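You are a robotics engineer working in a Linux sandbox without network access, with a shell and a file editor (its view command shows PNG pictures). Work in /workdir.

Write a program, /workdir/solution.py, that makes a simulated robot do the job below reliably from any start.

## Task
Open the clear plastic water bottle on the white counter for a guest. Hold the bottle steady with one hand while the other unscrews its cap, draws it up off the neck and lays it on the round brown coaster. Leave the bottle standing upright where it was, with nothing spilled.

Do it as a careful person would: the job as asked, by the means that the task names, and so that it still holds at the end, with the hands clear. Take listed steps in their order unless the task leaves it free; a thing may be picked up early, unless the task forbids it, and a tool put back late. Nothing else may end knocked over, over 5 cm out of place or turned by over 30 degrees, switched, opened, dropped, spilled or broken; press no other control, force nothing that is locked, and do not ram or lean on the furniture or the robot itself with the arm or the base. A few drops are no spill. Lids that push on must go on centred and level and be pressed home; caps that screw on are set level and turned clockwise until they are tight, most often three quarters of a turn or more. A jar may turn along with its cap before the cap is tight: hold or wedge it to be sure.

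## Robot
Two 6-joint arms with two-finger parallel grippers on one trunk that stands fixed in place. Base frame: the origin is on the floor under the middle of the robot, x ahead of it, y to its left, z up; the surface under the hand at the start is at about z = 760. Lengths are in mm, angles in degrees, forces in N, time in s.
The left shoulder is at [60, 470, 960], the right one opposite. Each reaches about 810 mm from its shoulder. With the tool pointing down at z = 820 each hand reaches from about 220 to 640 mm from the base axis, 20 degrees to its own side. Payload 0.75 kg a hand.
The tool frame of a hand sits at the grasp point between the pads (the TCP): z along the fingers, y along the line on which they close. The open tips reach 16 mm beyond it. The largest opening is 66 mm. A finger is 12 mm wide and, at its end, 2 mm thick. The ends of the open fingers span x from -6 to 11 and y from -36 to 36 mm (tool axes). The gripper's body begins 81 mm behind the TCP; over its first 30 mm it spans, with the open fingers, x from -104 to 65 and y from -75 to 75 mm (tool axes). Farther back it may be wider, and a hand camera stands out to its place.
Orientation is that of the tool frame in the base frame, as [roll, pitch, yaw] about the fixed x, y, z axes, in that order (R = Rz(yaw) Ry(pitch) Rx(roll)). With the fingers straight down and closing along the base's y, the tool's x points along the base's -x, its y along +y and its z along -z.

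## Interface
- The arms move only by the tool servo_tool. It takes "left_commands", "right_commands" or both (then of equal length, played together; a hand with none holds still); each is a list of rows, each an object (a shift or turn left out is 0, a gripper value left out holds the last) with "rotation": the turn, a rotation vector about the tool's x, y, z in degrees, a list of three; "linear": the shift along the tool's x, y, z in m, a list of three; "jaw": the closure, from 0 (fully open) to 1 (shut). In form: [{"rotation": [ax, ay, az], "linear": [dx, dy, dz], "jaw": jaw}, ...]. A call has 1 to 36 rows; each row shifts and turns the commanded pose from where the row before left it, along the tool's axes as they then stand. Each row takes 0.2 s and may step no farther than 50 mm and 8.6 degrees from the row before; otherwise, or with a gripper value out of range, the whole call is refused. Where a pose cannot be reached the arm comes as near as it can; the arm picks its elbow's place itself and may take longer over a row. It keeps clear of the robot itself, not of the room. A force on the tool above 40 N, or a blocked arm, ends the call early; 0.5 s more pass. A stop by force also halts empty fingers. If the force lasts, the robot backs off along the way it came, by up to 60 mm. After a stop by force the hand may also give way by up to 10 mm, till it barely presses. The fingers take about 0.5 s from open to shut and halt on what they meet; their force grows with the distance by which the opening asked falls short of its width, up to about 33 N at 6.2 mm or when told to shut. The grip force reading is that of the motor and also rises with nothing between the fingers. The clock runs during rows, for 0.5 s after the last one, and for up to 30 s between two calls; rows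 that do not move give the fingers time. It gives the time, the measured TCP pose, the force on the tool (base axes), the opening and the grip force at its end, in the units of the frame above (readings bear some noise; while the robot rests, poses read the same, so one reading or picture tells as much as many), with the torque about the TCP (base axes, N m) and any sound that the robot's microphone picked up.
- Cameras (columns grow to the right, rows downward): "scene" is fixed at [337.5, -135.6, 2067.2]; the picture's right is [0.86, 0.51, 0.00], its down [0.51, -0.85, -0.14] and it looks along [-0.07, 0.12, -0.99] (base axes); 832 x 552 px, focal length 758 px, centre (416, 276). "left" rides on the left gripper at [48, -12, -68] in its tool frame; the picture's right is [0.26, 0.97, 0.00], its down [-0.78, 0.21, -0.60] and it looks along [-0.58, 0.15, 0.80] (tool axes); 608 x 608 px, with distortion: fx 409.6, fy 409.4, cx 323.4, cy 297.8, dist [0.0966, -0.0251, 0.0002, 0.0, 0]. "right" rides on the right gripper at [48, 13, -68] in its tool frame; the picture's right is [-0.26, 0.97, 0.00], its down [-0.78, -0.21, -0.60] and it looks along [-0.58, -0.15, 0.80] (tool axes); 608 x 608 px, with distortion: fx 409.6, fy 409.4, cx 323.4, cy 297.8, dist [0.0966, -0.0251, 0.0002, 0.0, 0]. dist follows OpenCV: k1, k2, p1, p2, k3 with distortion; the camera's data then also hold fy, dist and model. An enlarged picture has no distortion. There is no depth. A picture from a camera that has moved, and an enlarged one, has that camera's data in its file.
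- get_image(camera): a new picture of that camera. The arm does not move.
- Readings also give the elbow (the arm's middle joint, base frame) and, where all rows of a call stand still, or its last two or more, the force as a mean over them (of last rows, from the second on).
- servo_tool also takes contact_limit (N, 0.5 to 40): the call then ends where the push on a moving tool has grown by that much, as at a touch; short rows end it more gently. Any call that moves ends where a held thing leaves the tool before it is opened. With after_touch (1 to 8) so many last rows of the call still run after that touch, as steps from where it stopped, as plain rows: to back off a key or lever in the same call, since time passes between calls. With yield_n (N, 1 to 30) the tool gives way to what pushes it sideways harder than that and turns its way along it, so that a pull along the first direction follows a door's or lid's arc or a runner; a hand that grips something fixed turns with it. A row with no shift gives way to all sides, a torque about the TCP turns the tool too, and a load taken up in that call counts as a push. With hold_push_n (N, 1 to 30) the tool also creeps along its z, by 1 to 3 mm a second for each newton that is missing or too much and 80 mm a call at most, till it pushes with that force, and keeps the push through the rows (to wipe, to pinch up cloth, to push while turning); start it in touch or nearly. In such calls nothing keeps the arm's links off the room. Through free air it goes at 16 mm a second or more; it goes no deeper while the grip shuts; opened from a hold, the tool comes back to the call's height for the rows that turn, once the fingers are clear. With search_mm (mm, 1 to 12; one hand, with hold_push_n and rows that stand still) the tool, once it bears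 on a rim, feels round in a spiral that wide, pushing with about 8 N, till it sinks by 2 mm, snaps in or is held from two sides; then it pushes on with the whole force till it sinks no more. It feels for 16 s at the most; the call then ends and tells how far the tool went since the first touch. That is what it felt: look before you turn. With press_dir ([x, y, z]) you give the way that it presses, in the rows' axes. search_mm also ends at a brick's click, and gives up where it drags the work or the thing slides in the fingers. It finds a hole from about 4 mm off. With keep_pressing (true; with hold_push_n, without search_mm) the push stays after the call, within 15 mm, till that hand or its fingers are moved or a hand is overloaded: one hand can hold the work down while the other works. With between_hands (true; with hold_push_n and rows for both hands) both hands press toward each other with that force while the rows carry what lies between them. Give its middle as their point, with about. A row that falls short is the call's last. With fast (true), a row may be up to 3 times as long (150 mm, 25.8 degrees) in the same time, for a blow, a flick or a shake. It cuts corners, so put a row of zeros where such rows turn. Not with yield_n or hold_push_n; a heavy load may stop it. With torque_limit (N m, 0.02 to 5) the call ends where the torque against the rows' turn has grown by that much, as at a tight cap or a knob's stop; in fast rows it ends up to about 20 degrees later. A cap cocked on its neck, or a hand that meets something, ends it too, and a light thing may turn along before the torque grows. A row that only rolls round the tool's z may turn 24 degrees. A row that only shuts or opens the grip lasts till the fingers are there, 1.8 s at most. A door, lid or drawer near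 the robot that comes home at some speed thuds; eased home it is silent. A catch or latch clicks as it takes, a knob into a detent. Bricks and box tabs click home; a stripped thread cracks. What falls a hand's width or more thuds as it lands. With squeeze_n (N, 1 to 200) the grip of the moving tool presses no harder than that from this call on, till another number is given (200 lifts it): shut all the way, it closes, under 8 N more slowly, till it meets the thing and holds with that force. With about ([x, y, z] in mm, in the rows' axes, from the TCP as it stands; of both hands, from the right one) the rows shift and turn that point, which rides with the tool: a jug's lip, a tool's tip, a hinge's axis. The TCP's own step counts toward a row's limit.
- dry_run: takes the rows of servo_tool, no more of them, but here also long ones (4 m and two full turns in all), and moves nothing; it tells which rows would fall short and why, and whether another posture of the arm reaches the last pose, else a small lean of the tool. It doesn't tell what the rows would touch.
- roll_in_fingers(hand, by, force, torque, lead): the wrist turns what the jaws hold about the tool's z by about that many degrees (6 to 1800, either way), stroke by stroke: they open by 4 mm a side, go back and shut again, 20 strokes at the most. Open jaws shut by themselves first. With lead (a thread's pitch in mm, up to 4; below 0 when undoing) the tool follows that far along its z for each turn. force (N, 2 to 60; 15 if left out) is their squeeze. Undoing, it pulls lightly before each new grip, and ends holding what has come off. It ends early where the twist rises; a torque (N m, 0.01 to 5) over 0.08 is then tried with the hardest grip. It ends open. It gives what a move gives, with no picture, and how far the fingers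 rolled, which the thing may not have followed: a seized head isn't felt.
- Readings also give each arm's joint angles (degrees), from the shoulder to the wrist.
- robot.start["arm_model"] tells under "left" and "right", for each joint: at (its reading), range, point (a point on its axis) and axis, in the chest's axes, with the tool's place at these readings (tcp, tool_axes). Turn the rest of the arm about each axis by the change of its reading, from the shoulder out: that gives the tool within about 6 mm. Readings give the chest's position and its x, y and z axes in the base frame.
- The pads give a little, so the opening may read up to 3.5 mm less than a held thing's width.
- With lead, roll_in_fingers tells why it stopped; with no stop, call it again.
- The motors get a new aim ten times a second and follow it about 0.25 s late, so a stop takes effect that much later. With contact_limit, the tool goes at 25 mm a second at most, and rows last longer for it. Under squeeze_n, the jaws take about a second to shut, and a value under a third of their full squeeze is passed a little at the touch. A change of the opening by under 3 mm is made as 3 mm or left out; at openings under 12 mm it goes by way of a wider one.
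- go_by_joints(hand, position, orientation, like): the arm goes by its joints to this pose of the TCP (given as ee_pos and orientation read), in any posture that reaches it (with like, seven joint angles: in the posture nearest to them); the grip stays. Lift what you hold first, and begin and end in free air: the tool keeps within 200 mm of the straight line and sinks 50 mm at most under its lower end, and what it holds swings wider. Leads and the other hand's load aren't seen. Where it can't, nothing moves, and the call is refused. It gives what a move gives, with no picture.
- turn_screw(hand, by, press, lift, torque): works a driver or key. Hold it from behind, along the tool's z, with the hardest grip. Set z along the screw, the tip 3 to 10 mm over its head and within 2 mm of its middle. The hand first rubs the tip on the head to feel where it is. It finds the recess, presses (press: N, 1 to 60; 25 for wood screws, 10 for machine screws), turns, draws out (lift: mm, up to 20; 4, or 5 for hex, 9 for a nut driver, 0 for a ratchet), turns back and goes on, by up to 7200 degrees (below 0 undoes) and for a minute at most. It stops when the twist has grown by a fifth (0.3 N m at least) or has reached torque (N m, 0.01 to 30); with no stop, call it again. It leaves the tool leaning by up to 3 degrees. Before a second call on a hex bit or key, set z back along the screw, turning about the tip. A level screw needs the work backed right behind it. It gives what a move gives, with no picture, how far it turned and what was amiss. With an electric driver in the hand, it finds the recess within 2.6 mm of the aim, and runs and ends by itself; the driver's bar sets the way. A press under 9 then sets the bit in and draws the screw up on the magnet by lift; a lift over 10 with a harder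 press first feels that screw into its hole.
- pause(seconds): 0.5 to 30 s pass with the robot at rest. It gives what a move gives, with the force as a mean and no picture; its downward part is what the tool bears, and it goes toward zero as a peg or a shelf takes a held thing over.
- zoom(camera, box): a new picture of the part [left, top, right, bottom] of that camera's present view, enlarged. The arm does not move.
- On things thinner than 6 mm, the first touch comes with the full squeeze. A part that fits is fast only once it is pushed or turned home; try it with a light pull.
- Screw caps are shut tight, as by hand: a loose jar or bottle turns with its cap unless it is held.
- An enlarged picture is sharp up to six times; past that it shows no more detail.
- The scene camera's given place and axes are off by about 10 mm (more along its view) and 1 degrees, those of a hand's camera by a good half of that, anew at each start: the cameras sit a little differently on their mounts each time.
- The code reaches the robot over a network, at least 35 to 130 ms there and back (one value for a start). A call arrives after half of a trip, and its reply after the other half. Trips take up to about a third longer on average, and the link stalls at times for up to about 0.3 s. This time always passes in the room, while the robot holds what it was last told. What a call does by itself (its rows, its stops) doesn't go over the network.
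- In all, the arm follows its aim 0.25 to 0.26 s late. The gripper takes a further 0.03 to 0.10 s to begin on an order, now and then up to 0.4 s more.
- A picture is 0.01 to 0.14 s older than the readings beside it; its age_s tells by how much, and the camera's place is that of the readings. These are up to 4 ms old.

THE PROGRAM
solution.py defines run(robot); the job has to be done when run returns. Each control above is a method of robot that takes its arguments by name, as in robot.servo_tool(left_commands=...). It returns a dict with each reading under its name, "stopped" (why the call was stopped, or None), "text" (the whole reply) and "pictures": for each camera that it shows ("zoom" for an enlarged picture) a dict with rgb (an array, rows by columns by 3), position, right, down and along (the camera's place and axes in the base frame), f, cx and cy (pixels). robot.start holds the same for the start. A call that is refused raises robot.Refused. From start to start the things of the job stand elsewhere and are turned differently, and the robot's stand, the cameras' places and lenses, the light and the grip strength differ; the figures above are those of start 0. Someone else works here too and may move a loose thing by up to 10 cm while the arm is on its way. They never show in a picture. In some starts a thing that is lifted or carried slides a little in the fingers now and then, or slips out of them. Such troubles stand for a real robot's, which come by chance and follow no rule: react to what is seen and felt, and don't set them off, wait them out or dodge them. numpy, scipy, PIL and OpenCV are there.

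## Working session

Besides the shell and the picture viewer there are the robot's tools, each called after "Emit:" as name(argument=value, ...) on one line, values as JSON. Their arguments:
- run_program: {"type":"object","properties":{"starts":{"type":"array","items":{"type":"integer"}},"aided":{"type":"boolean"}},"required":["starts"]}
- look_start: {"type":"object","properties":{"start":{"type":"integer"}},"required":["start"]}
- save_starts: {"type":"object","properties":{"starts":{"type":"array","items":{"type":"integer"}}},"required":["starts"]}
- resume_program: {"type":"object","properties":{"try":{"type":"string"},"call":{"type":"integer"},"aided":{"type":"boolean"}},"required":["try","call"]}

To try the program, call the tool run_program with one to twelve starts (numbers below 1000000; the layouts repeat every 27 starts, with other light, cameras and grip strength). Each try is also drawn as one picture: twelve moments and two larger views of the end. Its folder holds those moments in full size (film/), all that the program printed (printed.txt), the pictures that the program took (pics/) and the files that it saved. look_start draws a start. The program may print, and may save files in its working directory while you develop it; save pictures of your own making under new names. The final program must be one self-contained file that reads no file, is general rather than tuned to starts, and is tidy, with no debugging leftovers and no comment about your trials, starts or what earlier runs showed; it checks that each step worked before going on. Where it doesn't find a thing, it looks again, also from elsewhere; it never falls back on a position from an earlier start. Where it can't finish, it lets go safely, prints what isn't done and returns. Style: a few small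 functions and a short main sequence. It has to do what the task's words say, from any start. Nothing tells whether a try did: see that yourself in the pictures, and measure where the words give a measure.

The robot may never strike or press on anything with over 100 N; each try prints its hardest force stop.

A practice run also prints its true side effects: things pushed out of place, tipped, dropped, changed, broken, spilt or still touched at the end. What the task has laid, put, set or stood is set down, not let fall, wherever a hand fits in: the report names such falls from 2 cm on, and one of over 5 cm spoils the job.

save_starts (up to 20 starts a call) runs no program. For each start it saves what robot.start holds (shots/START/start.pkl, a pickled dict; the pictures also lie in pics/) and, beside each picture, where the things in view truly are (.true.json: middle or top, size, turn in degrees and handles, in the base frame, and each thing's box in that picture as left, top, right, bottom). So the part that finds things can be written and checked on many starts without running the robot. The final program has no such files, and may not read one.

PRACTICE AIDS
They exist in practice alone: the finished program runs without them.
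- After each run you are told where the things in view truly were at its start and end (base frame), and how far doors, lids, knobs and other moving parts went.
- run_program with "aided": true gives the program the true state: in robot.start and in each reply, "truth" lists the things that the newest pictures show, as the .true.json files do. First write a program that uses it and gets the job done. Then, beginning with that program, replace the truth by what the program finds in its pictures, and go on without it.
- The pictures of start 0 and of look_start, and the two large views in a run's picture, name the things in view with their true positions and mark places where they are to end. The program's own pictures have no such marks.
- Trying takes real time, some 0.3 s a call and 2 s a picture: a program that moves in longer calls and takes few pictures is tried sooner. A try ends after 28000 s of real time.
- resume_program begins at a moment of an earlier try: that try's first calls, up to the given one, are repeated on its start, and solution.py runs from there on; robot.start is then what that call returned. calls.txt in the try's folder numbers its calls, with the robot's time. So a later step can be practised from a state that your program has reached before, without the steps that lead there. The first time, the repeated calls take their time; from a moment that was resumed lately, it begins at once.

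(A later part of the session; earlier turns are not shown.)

View /tmp/sheet0.png

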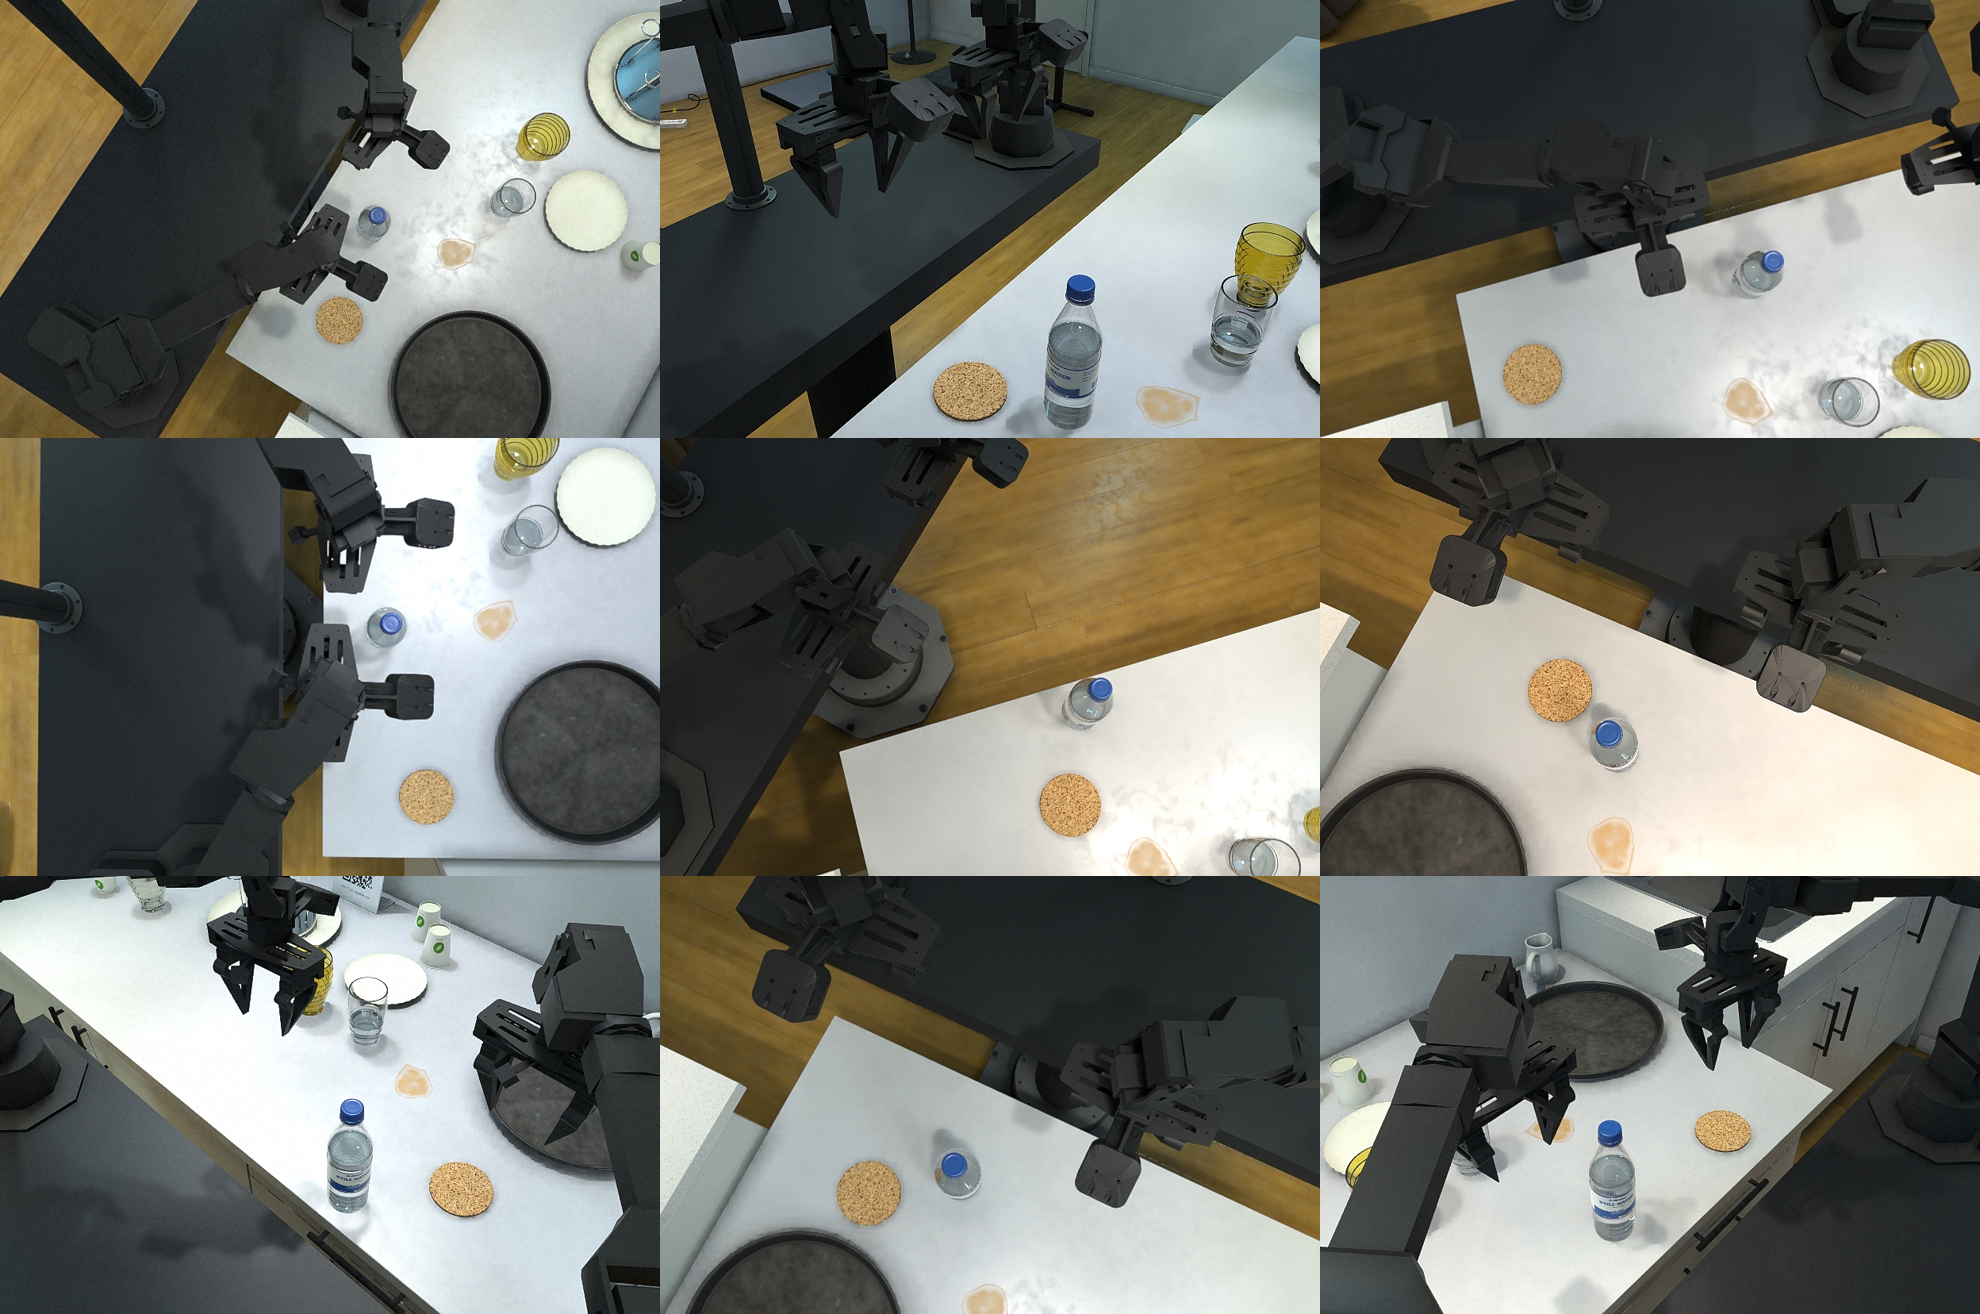

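View /tmp/sheet9.png

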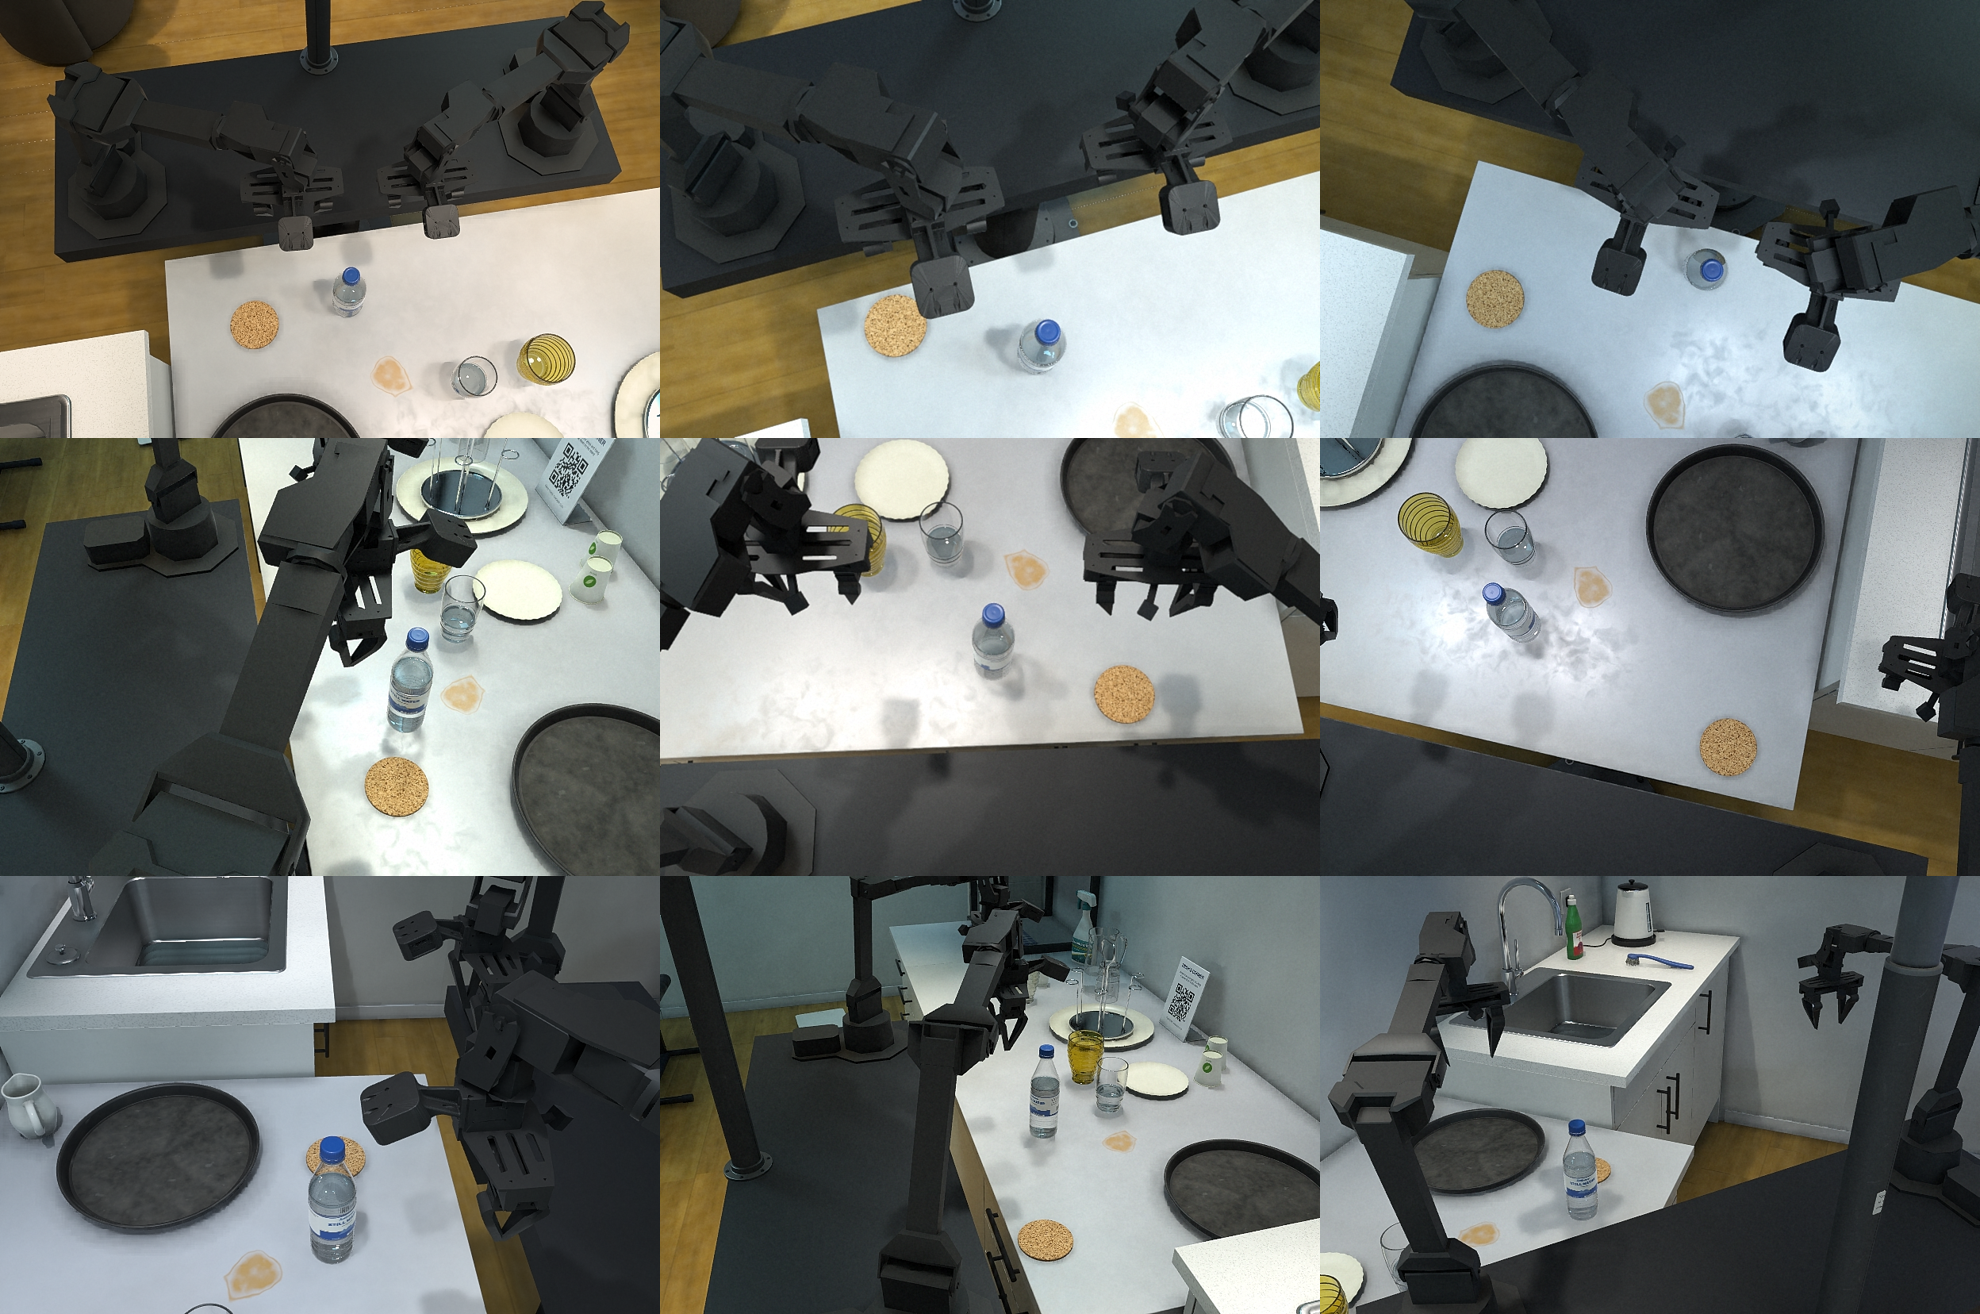

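View /tmp/sheet18.png

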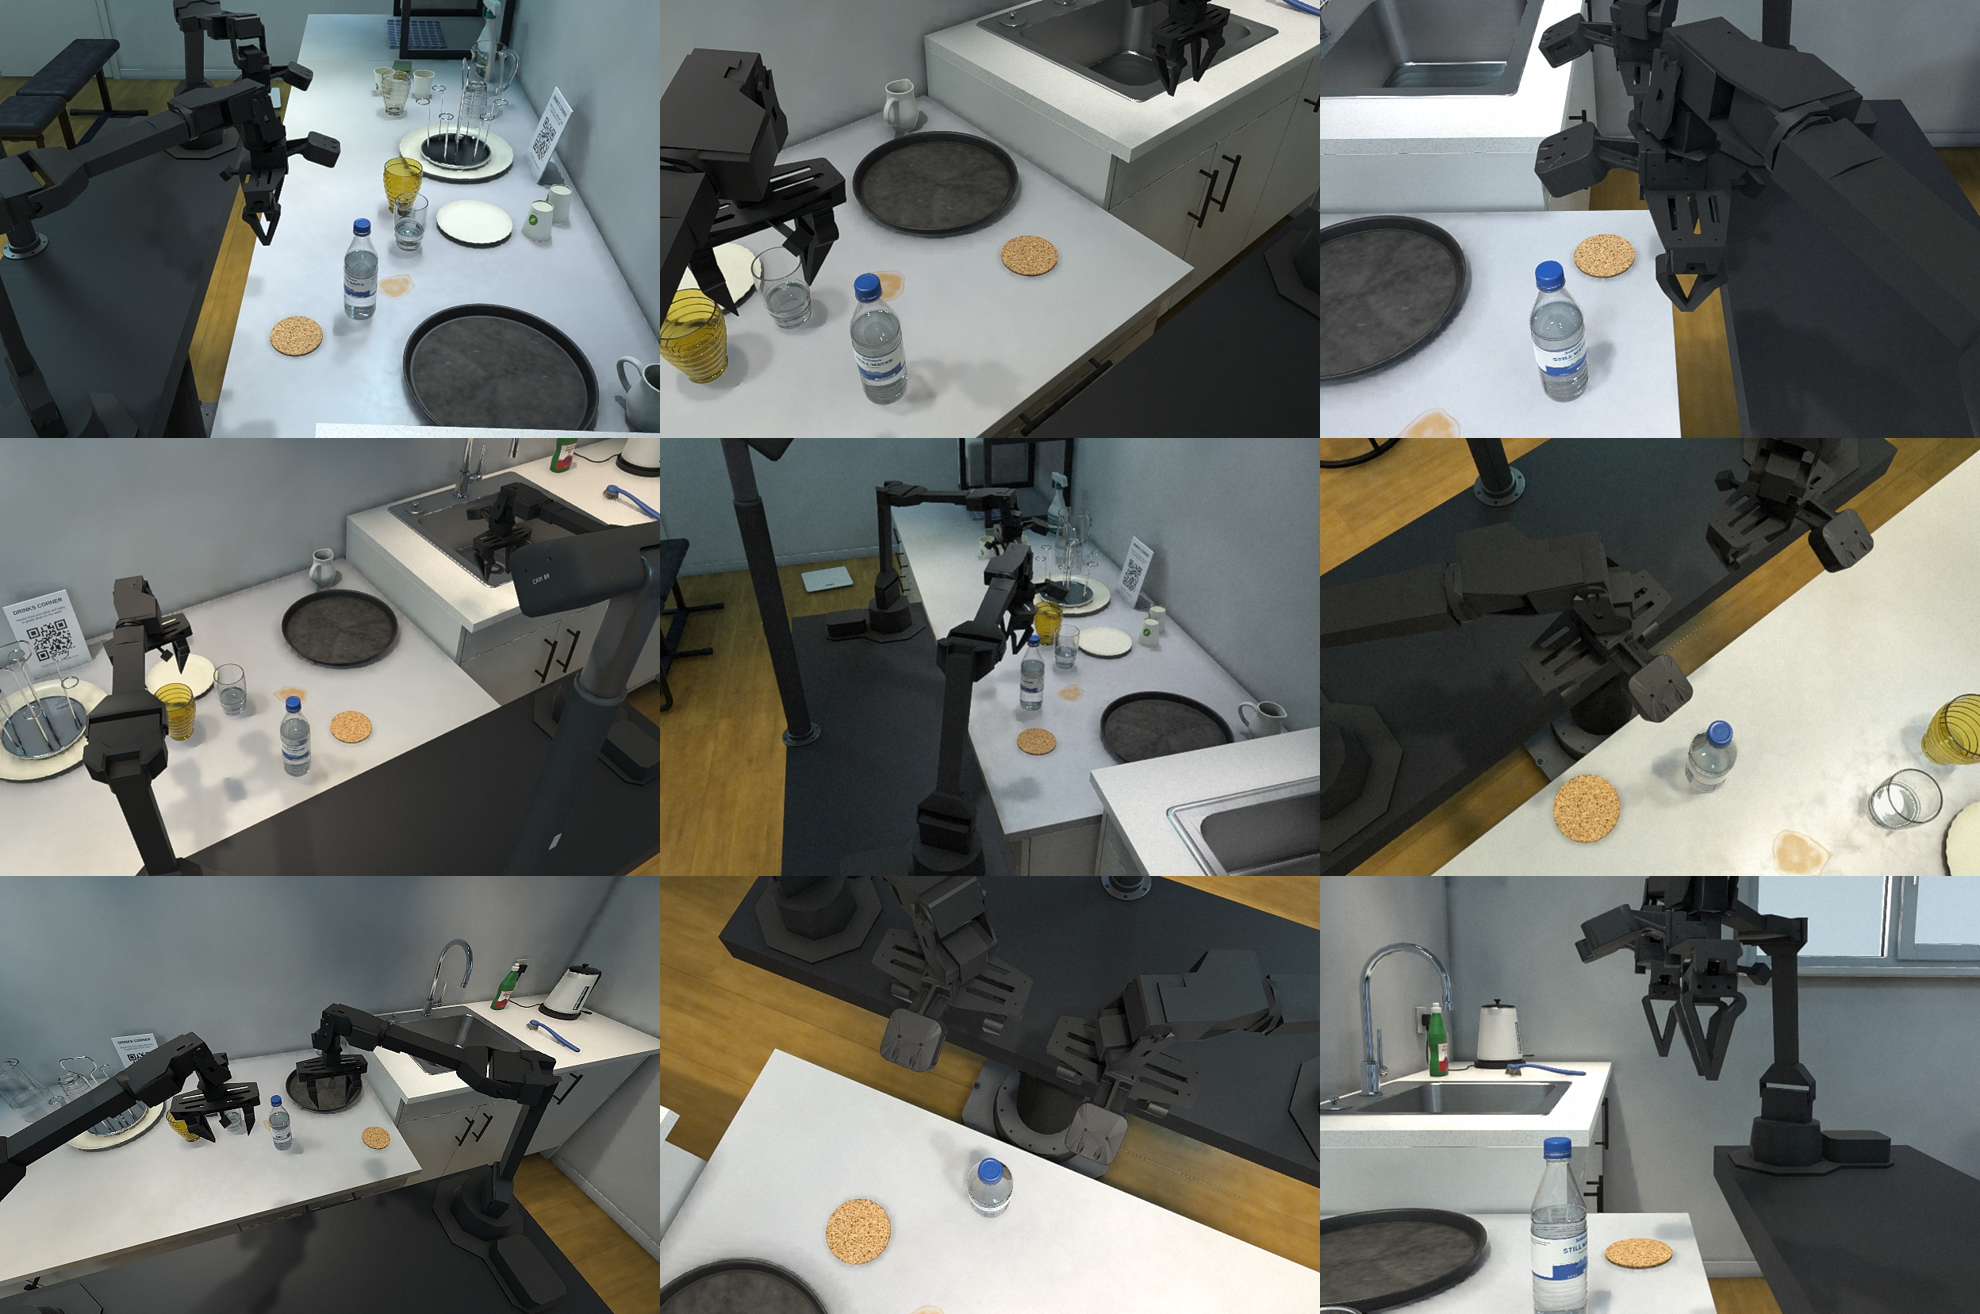

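```bash
cd /workdir; python3 -c "
from PIL import Image
import json
W=Image.new('RGB',(1800,1000))
x=0
for i in (26,32,35,1):
    t=json.load(open(f'shots/{i}/pics/000_scene.true.json'))['things'][0]['box']
    im=Image.open(f'shots/{i}/pics/000_scene.png').crop((t[0]-15,t[1]-30,t[0]+97,t[1]+215)).resize((448,980),Image.LANCZOS)
    W.paste(im,(x,0)); x+=450
W.save('/tmp/a.png')
"
```

```text
(no output)
```

View /tmp/a.png

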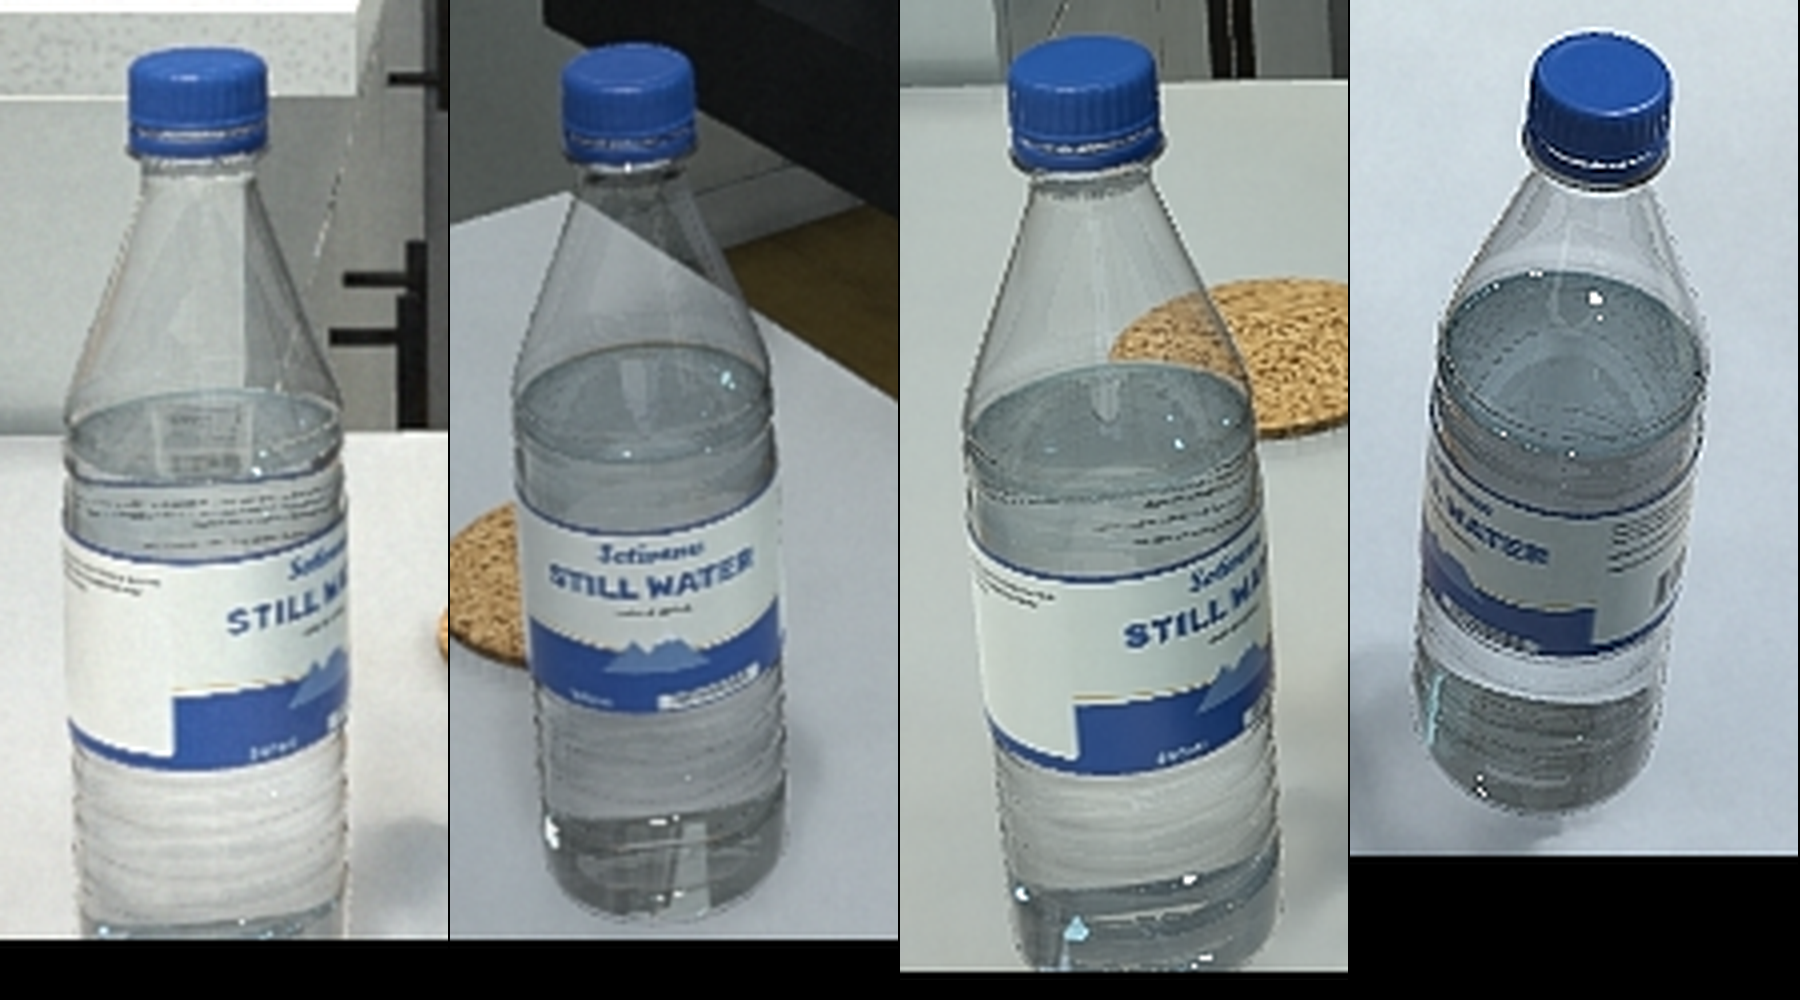

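```bash
cd /workdir; mkdir -p dev; cat > dev/reach.py <<'E'
import json,numpy as np
S={'L':np.array([60,470,960.]),'R':np.array([60,-470,960.])}
for i in range(27):
    t={x['name']:np.array(x['centre']) for x in json.load(open(f'shots/{i}/pics/000_scene.true.json'))['things']}
    o=f'{i:2d} b={t["lid"][:2]} c={t["coaster"][:2]} bc={np.linalg.norm(t["lid"][:2]-t["coaster"][:2]):.0f} '
    for h in 'LR':
        o+=f' {h}: cap {np.linalg.norm((t["lid"]-S[h])[:2]):.0f} coaster {np.linalg.norm((t["coaster"]-S[h])[:2]):.0f}'
    a=[np.degrees(np.arctan2(*(t['lid']-S[h])[1::-1])) for h in 'LR']
    print(o, 'az',np.round(a), round(a[1]-a[0]))
E
python3 dev/reach.py
python3 -c "
from PIL import Image
W=Image.new('RGB',(1700,900))
W.paste(Image.open('shots/26/pics/000_scene.png').crop((280,0,580,290)).resize((900,870),Image.LANCZOS),(0,0))
W.paste(Image.open('shots/18/pics/000_scene.png').crop((250,50,450,275)).resize((800,900),Image.LANCZOS),(900,0))
W=W.point(lambda v:int(255*(v/255)**0.55))
W.save('/tmp/a.png')"
```

```text
 0 b=[331.  37.] c=[ 374. -167.] bc=208  L: cap 511 coaster 710 R: cap 575 coaster 436 az [-58.  62.] 120
 1 b=[466.  -2.] c=[345. -54.] bc=132  L: cap 623 coaster 596 R: cap 620 coaster 504 az [-49.  49.] 98
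 2 b=[372. 156.] c=[ 420. -250.] bc=409  L: cap 443 coaster 805 R: cap 699 coaster 422 az [-45.  64.] 109
 3 b=[357. -34.] c=[ 440. -337.] bc=314  L: cap 585 coaster 892 R: cap 528 coaster 403 az [-59.  56.] 115
 4 b=[573.   3.] c=[ 626. -141.] bc=153  L: cap 694 coaster 833 R: cap 698 coaster 655 az [-42.  43.] 85
 5 b=[438. -63.] c=[ 388. -186.] bc=133  L: cap 653 coaster 733 R: cap 555 coaster 434 az [-55.  47.] 102
 6 b=[302. -38.] c=[ 434. -160.] bc=180  L: cap 563 coaster 733 R: cap 495 coaster 486 az [-65.  61.] 125
 7 b=[406. -85.] c=[ 486. -207.] bc=146  L: cap 654 coaster 800 R: cap 518 coaster 501 az [-58.  48.] 106
 8 b=[338.   7.] c=[ 338. -265.] bc=272  L: cap 540 coaster 786 R: cap 552 coaster 345 az [-59.  60.] 119
 9 b=[353. -25.] c=[ 369. -223.] bc=199  L: cap 575 coaster 759 R: cap 533 coaster 396 az [-59.  57.] 116
10 b=[418. -76.] c=[ 312. -281.] bc=231  L: cap 653 coaster 792 R: cap 532 coaster 315 az [-57.  48.] 104
11 b=[325. -21.] c=[ 474. -348.] bc=359  L: cap 558 coaster 917 R: cap 521 coaster 432 az [-62.  59.] 121
12 b=[401.  10.] c=[ 353. -110.] bc=129  L: cap 573 coaster 650 R: cap 589 coaster 464 az [-53.  55.] 108
13 b=[340. 103.] c=[ 277. -113.] bc=225  L: cap 462 coaster 622 R: cap 638 coaster 418 az [-53.  64.] 117
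14 b=[415. 138.] c=[ 282. -269.] bc=428  L: cap 486 coaster 772 R: cap 704 coaster 299 az [-43.  60.] 103
15 b=[452.  -6.] c=[ 438. -180.] bc=175  L: cap 617 coaster 752 R: cap 607 coaster 476 az [-51.  50.] 100
16 b=[412.  68.] c=[ 307. -259.] bc=343  L: cap 534 coaster 770 R: cap 643 coaster 325 az [-49.  57.] 106
17 b=[316. 182.] c=[438. 124.] bc=135  L: cap 385 coaster 512 R: cap 700 coaster 704 az [-48.  69.] 117
18 b=[490. -88.] c=[ 370. -163.] bc=142  L: cap 704 coaster 705 R: cap 575 coaster 436 az [-52.  42.] 94
19 b=[393. 139.] c=[ 456. -200.] bc=345  L: cap 470 coaster 778 R: cap 694 coaster 479 az [-45.  61.] 106
20 b=[399.  11.] c=[ 356. -231.] bc=246  L: cap 571 coaster 761 R: cap 588 coaster 380 az [-54.  55.] 108
21 b=[311. 126.] c=[350. -39.] bc=170  L: cap 426 coaster 586 R: cap 647 coaster 519 az [-54.  67.] 121
22 b=[391.  65.] c=[357. -87.] bc=156  L: cap 523 coaster 631 R: cap 629 coaster 485 az [-51.  58.] 109
23 b=[388. -39.] c=[ 316. -212.] bc=187  L: cap 606 coaster 728 R: cap 542 coaster 363 az [-57.  53.] 110
24 b=[470. -34.] c=[ 408. -356.] bc=328  L: cap 650 coaster 896 R: cap 598 coaster 366 az [-51.  47.] 98
25 b=[393.  -6.] c=[ 521. -174.] bc=211  L: cap 581 coaster 792 R: cap 571 coaster 548 az [-55.  54.] 109
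26 b=[437. -42.] c=[ 342. -220.] bc=202  L: cap 636 coaster 745 R: cap 570 coaster 377 az [-54.  49.] 102
```

View /tmp/a.png

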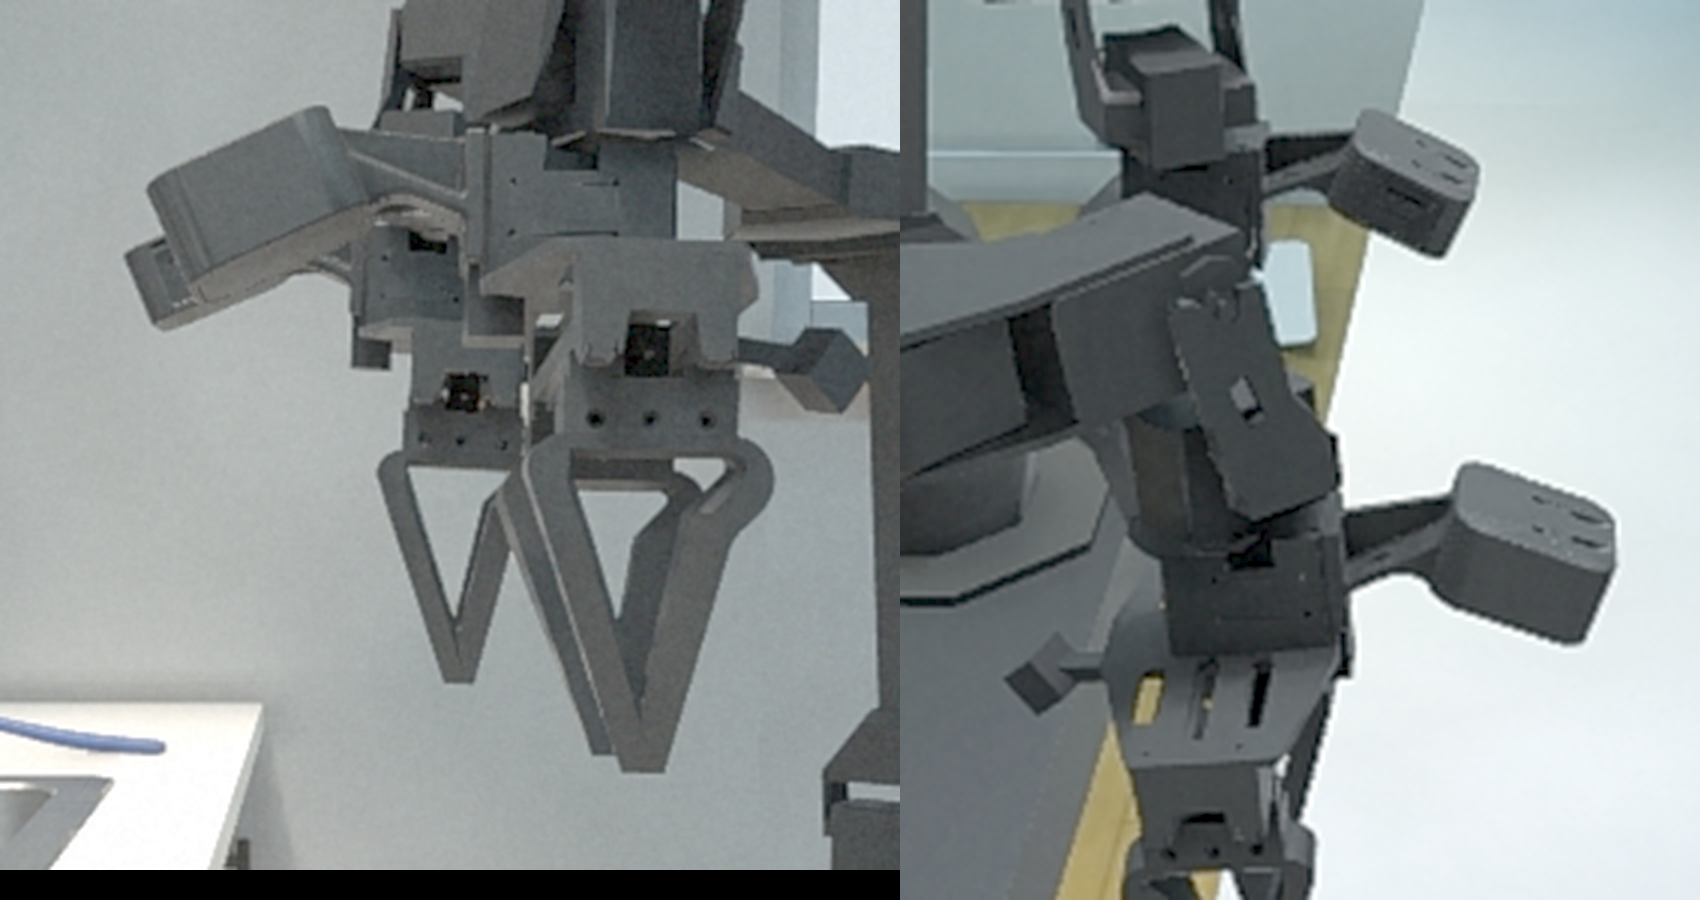

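```bash
cd /workdir; cat > dev/lib.py <<'E'
import numpy as np, cv2, pickle
from scipy.spatial.transform import Rotation as Rot
np.set_printoptions(precision=1, suppress=True, linewidth=160)

def frame(az, lean):
    a, t = np.radians([az, lean])
    z = np.array([np.sin(t)*np.cos(a), np.sin(t)*np.sin(a), -np.cos(t)])
    y = np.array([-np.sin(a), np.cos(a), 0.])
    return np.column_stack([np.cross(y, z), y, z])

def pose(r, h):
    return np.array(r[h+'_ee_pos'], float), Rot.from_euler('xyz', r[h+'_orientation'], degrees=True).as_matrix()

def fk(m, q):
    p, R = np.array(m['tcp']), np.array(m['tool_axes']).T
    for i in range(6, -1, -1):
        T = Rot.from_rotvec(np.array(m['axis'][i])*np.radians(q[i]-m['at'][i])).as_matrix()
        p, R = m['point'][i] + T@(p-m['point'][i]), T@R
    return p+[0, 0, 960], R

def ik(m, p, R, q0):
    from scipy.optimize import least_squares
    def res(q):
        pp, RR = fk(m, q)
        return np.r_[pp-p, 200*Rot.from_matrix(RR@R.T).as_rotvec(), q[2]]
    s = least_squares(res, q0)
    return s.x, np.abs(s.fun).max()

def rows_between(p0, R0, p1, R1, step=25, turn=6, jaw=None):
    rv = Rot.from_matrix(R0.T@R1).as_rotvec()
    n = int(max(1, np.ceil(np.linalg.norm(p1-p0)/step), np.ceil(np.degrees(np.linalg.norm(rv))/turn)))
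    out = []
    for i in range(n):
        Ri = R0@Rot.from_rotvec(rv*i/n).as_matrix()
        row = dict(linear=list(map(float, Ri.T@(p1-p0)/n/1000)), rotation=list(map(float, np.degrees(rv)/n)))
        if jaw is not None: row['jaw'] = jaw
        out.append(row)
    return out

def show(tag, r, h, p=None, R=None):
    pp, RR = pose(r, h)
    s = f"{tag:10s} t={r['time']:.1f} {h[0]} p={pp}"
    if p is not None:
        s += f" err={pp-p} rot={np.degrees(Rot.from_matrix(RR@R.T).as_rotvec())}"
    s += f" F={r[h+'_wrist_force']} T={r[h+'_torque']} o={r[h+'_opening']} g={r[h+'_finger_force']} {r['stopped'] or ''}"
    print(s)

def euler(R):
    return [float(v) for v in Rot.from_matrix(R).as_euler('xyz', degrees=True)]
E
cat > dev/e1.py <<'E'
def run(robot):
    r = robot.start
    T = {t['name']: np.array(t['centre']) for t in r['truth']}
    print(r['truth'])
    cap = T['lid']; log = []
    h = 'right'
    p, R = pose(r, h)
    for k in range(2):
        r = robot.servo_tool(right_commands=[{}]); show('zero', r, h, p, R)
    print(r['text']); print(list(r.keys()), list(r['pictures']))
    az = np.degrees(np.arctan2(cap[1]+470, cap[0]-60))
    R1 = frame(az, 45); p1 = cap - R1[:, 2]*120 + [0, 0, 20]
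    r = robot.servo_tool(right_commands=rows_between(p, R, p1, R1)); show('pre', r, h, p1, R1); log.append(r)
    for k in range(2):
        r = robot.servo_tool(right_commands=[{}]); show('zero', r, h, p1, R1)
    p = p1
    for d in [(0,0,2),(0,0,2),(0,0,2),(0,0,4),(0,0,-4),(0,0,-4),(0,0,-4),(2,0,0),(2,0,0),(2,0,0),(-3,0,0),(-3,0,0),(-3,0,0),(3,0,0)]:
        p2 = p+d
        r = robot.servo_tool(right_commands=rows_between(p, R1, p2, R1)); show(str(d), r, h, p2, R1); p = p2
    h = 'left'; m = robot.start['arm_model'][h]
    az = np.degrees(np.arctan2(cap[1]-470, cap[0]-60))
    R2 = frame(az, 90); p2 = np.r_[cap[:2], 1000] - R2[:, 2]*150
    q, e = ik(m, p2, R2, [-az, -10, 0, 120, 0, -50, 0]); print(q, e)
    r = robot.go_by_joints(hand=h, position=list(map(float, p2)), orientation=euler(R2), like=list(map(float, q)))
    print(r['text']); show('joints', r, h, p2, R2)
    r = robot.servo_tool(left_commands=[{}]); show('zero', r, h, p2, R2); log.append(r)
    p3 = np.r_[cap[:2], 925] - R2[:, 2]*100
    r = robot.servo_tool(left_commands=rows_between(p2, R2, p3, R2)); show('low', r, h, p3, R2); log.append(r)
    for c in ('left', 'right', 'scene'):
        r = robot.get_image(camera=c); log.append(r)
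    print(r['text'])
    pickle.dump(log, open('log.pkl', 'wb'))
E
cat dev/lib.py dev/e1.py > solution.py
```

```text
(no output)
```

Emit:
run_program(starts=[1], aided=true)

```text
start 1: the program ran to its end; ended at 23 s after 25 calls; force stops 0; side effects: none; picture: runs/003_start1/film.png
truly, at the start (base frame, mm): water bottle middle [466.0, -2.0, 866.0], turned -23.0 degrees; coaster middle [345.0, -54.0, 763.0], turned -79.0 degrees; lid middle [466.0, -2.0, 970.0], turned -23.0 degrees; used clear glass middle [600.0, 230.0, 819.0], turned 0.0 degrees
truly, at the end (base frame, mm): water bottle middle [466.0, -2.0, 866.0], turned -23.0 degrees; coaster middle [345.0, -54.0, 763.0], turned -79.0 degrees; lid middle [466.0, -2.0, 970.0], turned -23.0 degrees; used clear glass middle [600.0, 230.0, 819.0], turned 0.0 degrees; amber glass middle [590.0, 370.0, 821.0], turned 20.0 degrees; round tray middle [730.0, -150.0, 772.0], turned 0.0 degrees
truly, parts that move: top right drawer unit drawer slides from 0 (shut) to 455 (open) mm: 0 at the start, 0 to 0 on the way, 0 at the end; second right drawer unit drawer slides from 0 (shut) to 455 (open) mm: 0 at the start, 0 to 0 on the way, 0 at the end
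.4 r p=[ 409.8  -65.7 1072.6] err=[-0.6  0.4 -0.3] rot=[ 0.   0.3 -0.1] F=[6.4, 7.4, 6.3] T=[-0.34, 0.26, 0.01] o=66.1 g=0.0 
(2, 0, 0)  t=12.1 r p=[ 410.6  -66.4 1072.6] err=[-1.8 -0.3 -0.3] rot=[-0.   0.3 -0. ] F=[-1.6, 0.2, 0.7] T=[-0.24, 0.08, -0.04] o=66.1 g=0.0 
(2, 0, 0)  t=12.9 r p=[ 411.4  -67.1 1072.5] err=[-3.  -1.  -0.4] rot=[-0.   0.3 -0. ] F=[-6.2, -4.6, -3.1] T=[-0.14, 0.06, -0.05] o=66.1 g=0.0 
(2, 0, 0)  t=13.7 r p=[ 412.9  -68.1 1073.1] err=[-3.5 -2.   0.2] rot=[ 0.1  0.2 -0. ] F=[-12.2, -11.1, -4.1] T=[-0.22, 0.06, 0.01] o=66.1 g=0.0 
(-3, 0, 0) t=14.4 r p=[ 413.2  -68.  1073.3] err=[-0.2 -1.9  0.4] rot=[ 0.   0.2 -0.1] F=[-0.2, -2.0, 1.7] T=[-0.29, 0.38, 0.01] o=66.1 g=0.0 
(-3, 0, 0) t=15.2 r p=[ 411.6  -67.2 1071.5] err=[ 1.2 -1.1 -1.4] rot=[-0.1  0.2 -0.2] F=[6.4, 5.0, 6.0] T=[-0.32, 0.36, 0.04] o=66.1 g=0.1 
(-3, 0, 0) t=16.0 r p=[ 409.5  -66.4 1069.5] err=[ 2.1 -0.3 -3.4] rot=[-0.2  0.5 -0.1] F=[7.9, 7.8, 7.0] T=[-0.27, 0.28, 0.05] o=66.1 g=0.0 
(3, 0, 0)  t=16.8 r p=[ 409.4  -66.4 1069.4] err=[-1.  -0.3 -3.5] rot=[-0.2  0.5 -0.1] F=[1.8, 3.2, 3.0] T=[-0.36, 0.17, 0.01] o=66.1 g=0.0 
[ 49.3   8.6   0.  137.1  -0.  -55.6  -0. ] 6.30961949354969e-11
time: 20.6
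left_ee_pos: [368.6, 110.1, 985.3]
left_orientation: [-176.8, 87.9, 133.6]
left_wrist_force: [7.5, -9.4, -6.0]
left_torque: [0.3, 0.29, 0.07]
left_opening: 66.1
left_finger_force: 0.1
left_joint angles: [49.3, 10.2, 0.0, 137.0, -0.3, -55.1, 0.3]
left_elbow: [133.0, 385.1, 1244.9]
right_ee_pos: [409.4, -66.4, 1069.3]
right_orientation: [179.7, 44.5, -131.3]
right_wrist_force: [0.3, 2.4, 2.7]
right_torque: [-0.25, 0.17, 0.04]
right_opening: 66.1
right_finger_force: 0.1
right_joint angles: [49.1, 7.1, 0.0, 90.3, 0.0, 38.1, 0.3]
right_elbow: [123.0, -397.1, 1249.9]
chest position: [0.0, 0.1, 960.1]
chest axes: [[1.0, 0.0, 0.0], [0.0, 1.0, 0.0], [0.0, 0.0, 1.0]]
joints     t=20.6 l p=[368.6 110.1 985.3] err=[  0.4  -1.6 -14.7] rot=[ 1.5  1.5 -0.3] F=[7.5, -9.4, -6.0] T=[0.3, 0.29, 0.07] o=66.1 g=0.1 
zero       t=21.3 l p=[368.6 110.4 985.5] err=[  0.4  -1.3 -14.5] rot=[ 1.5  1.4 -0.3] F=[5.8, -9.6, -5.1] T=[0.29, 0.29, 0.09] o=66.1 g=0.2 
low        t=22.7 l p=[397.2  76.8 919.8] err=[-3.6  3.  -5.2] rot=[ 1.   0.9 -0.2] F=[-6.4, 8.4, 8.6] T=[0.29, 0.29, 0.05] o=66.1 g=0.0 
taken
```

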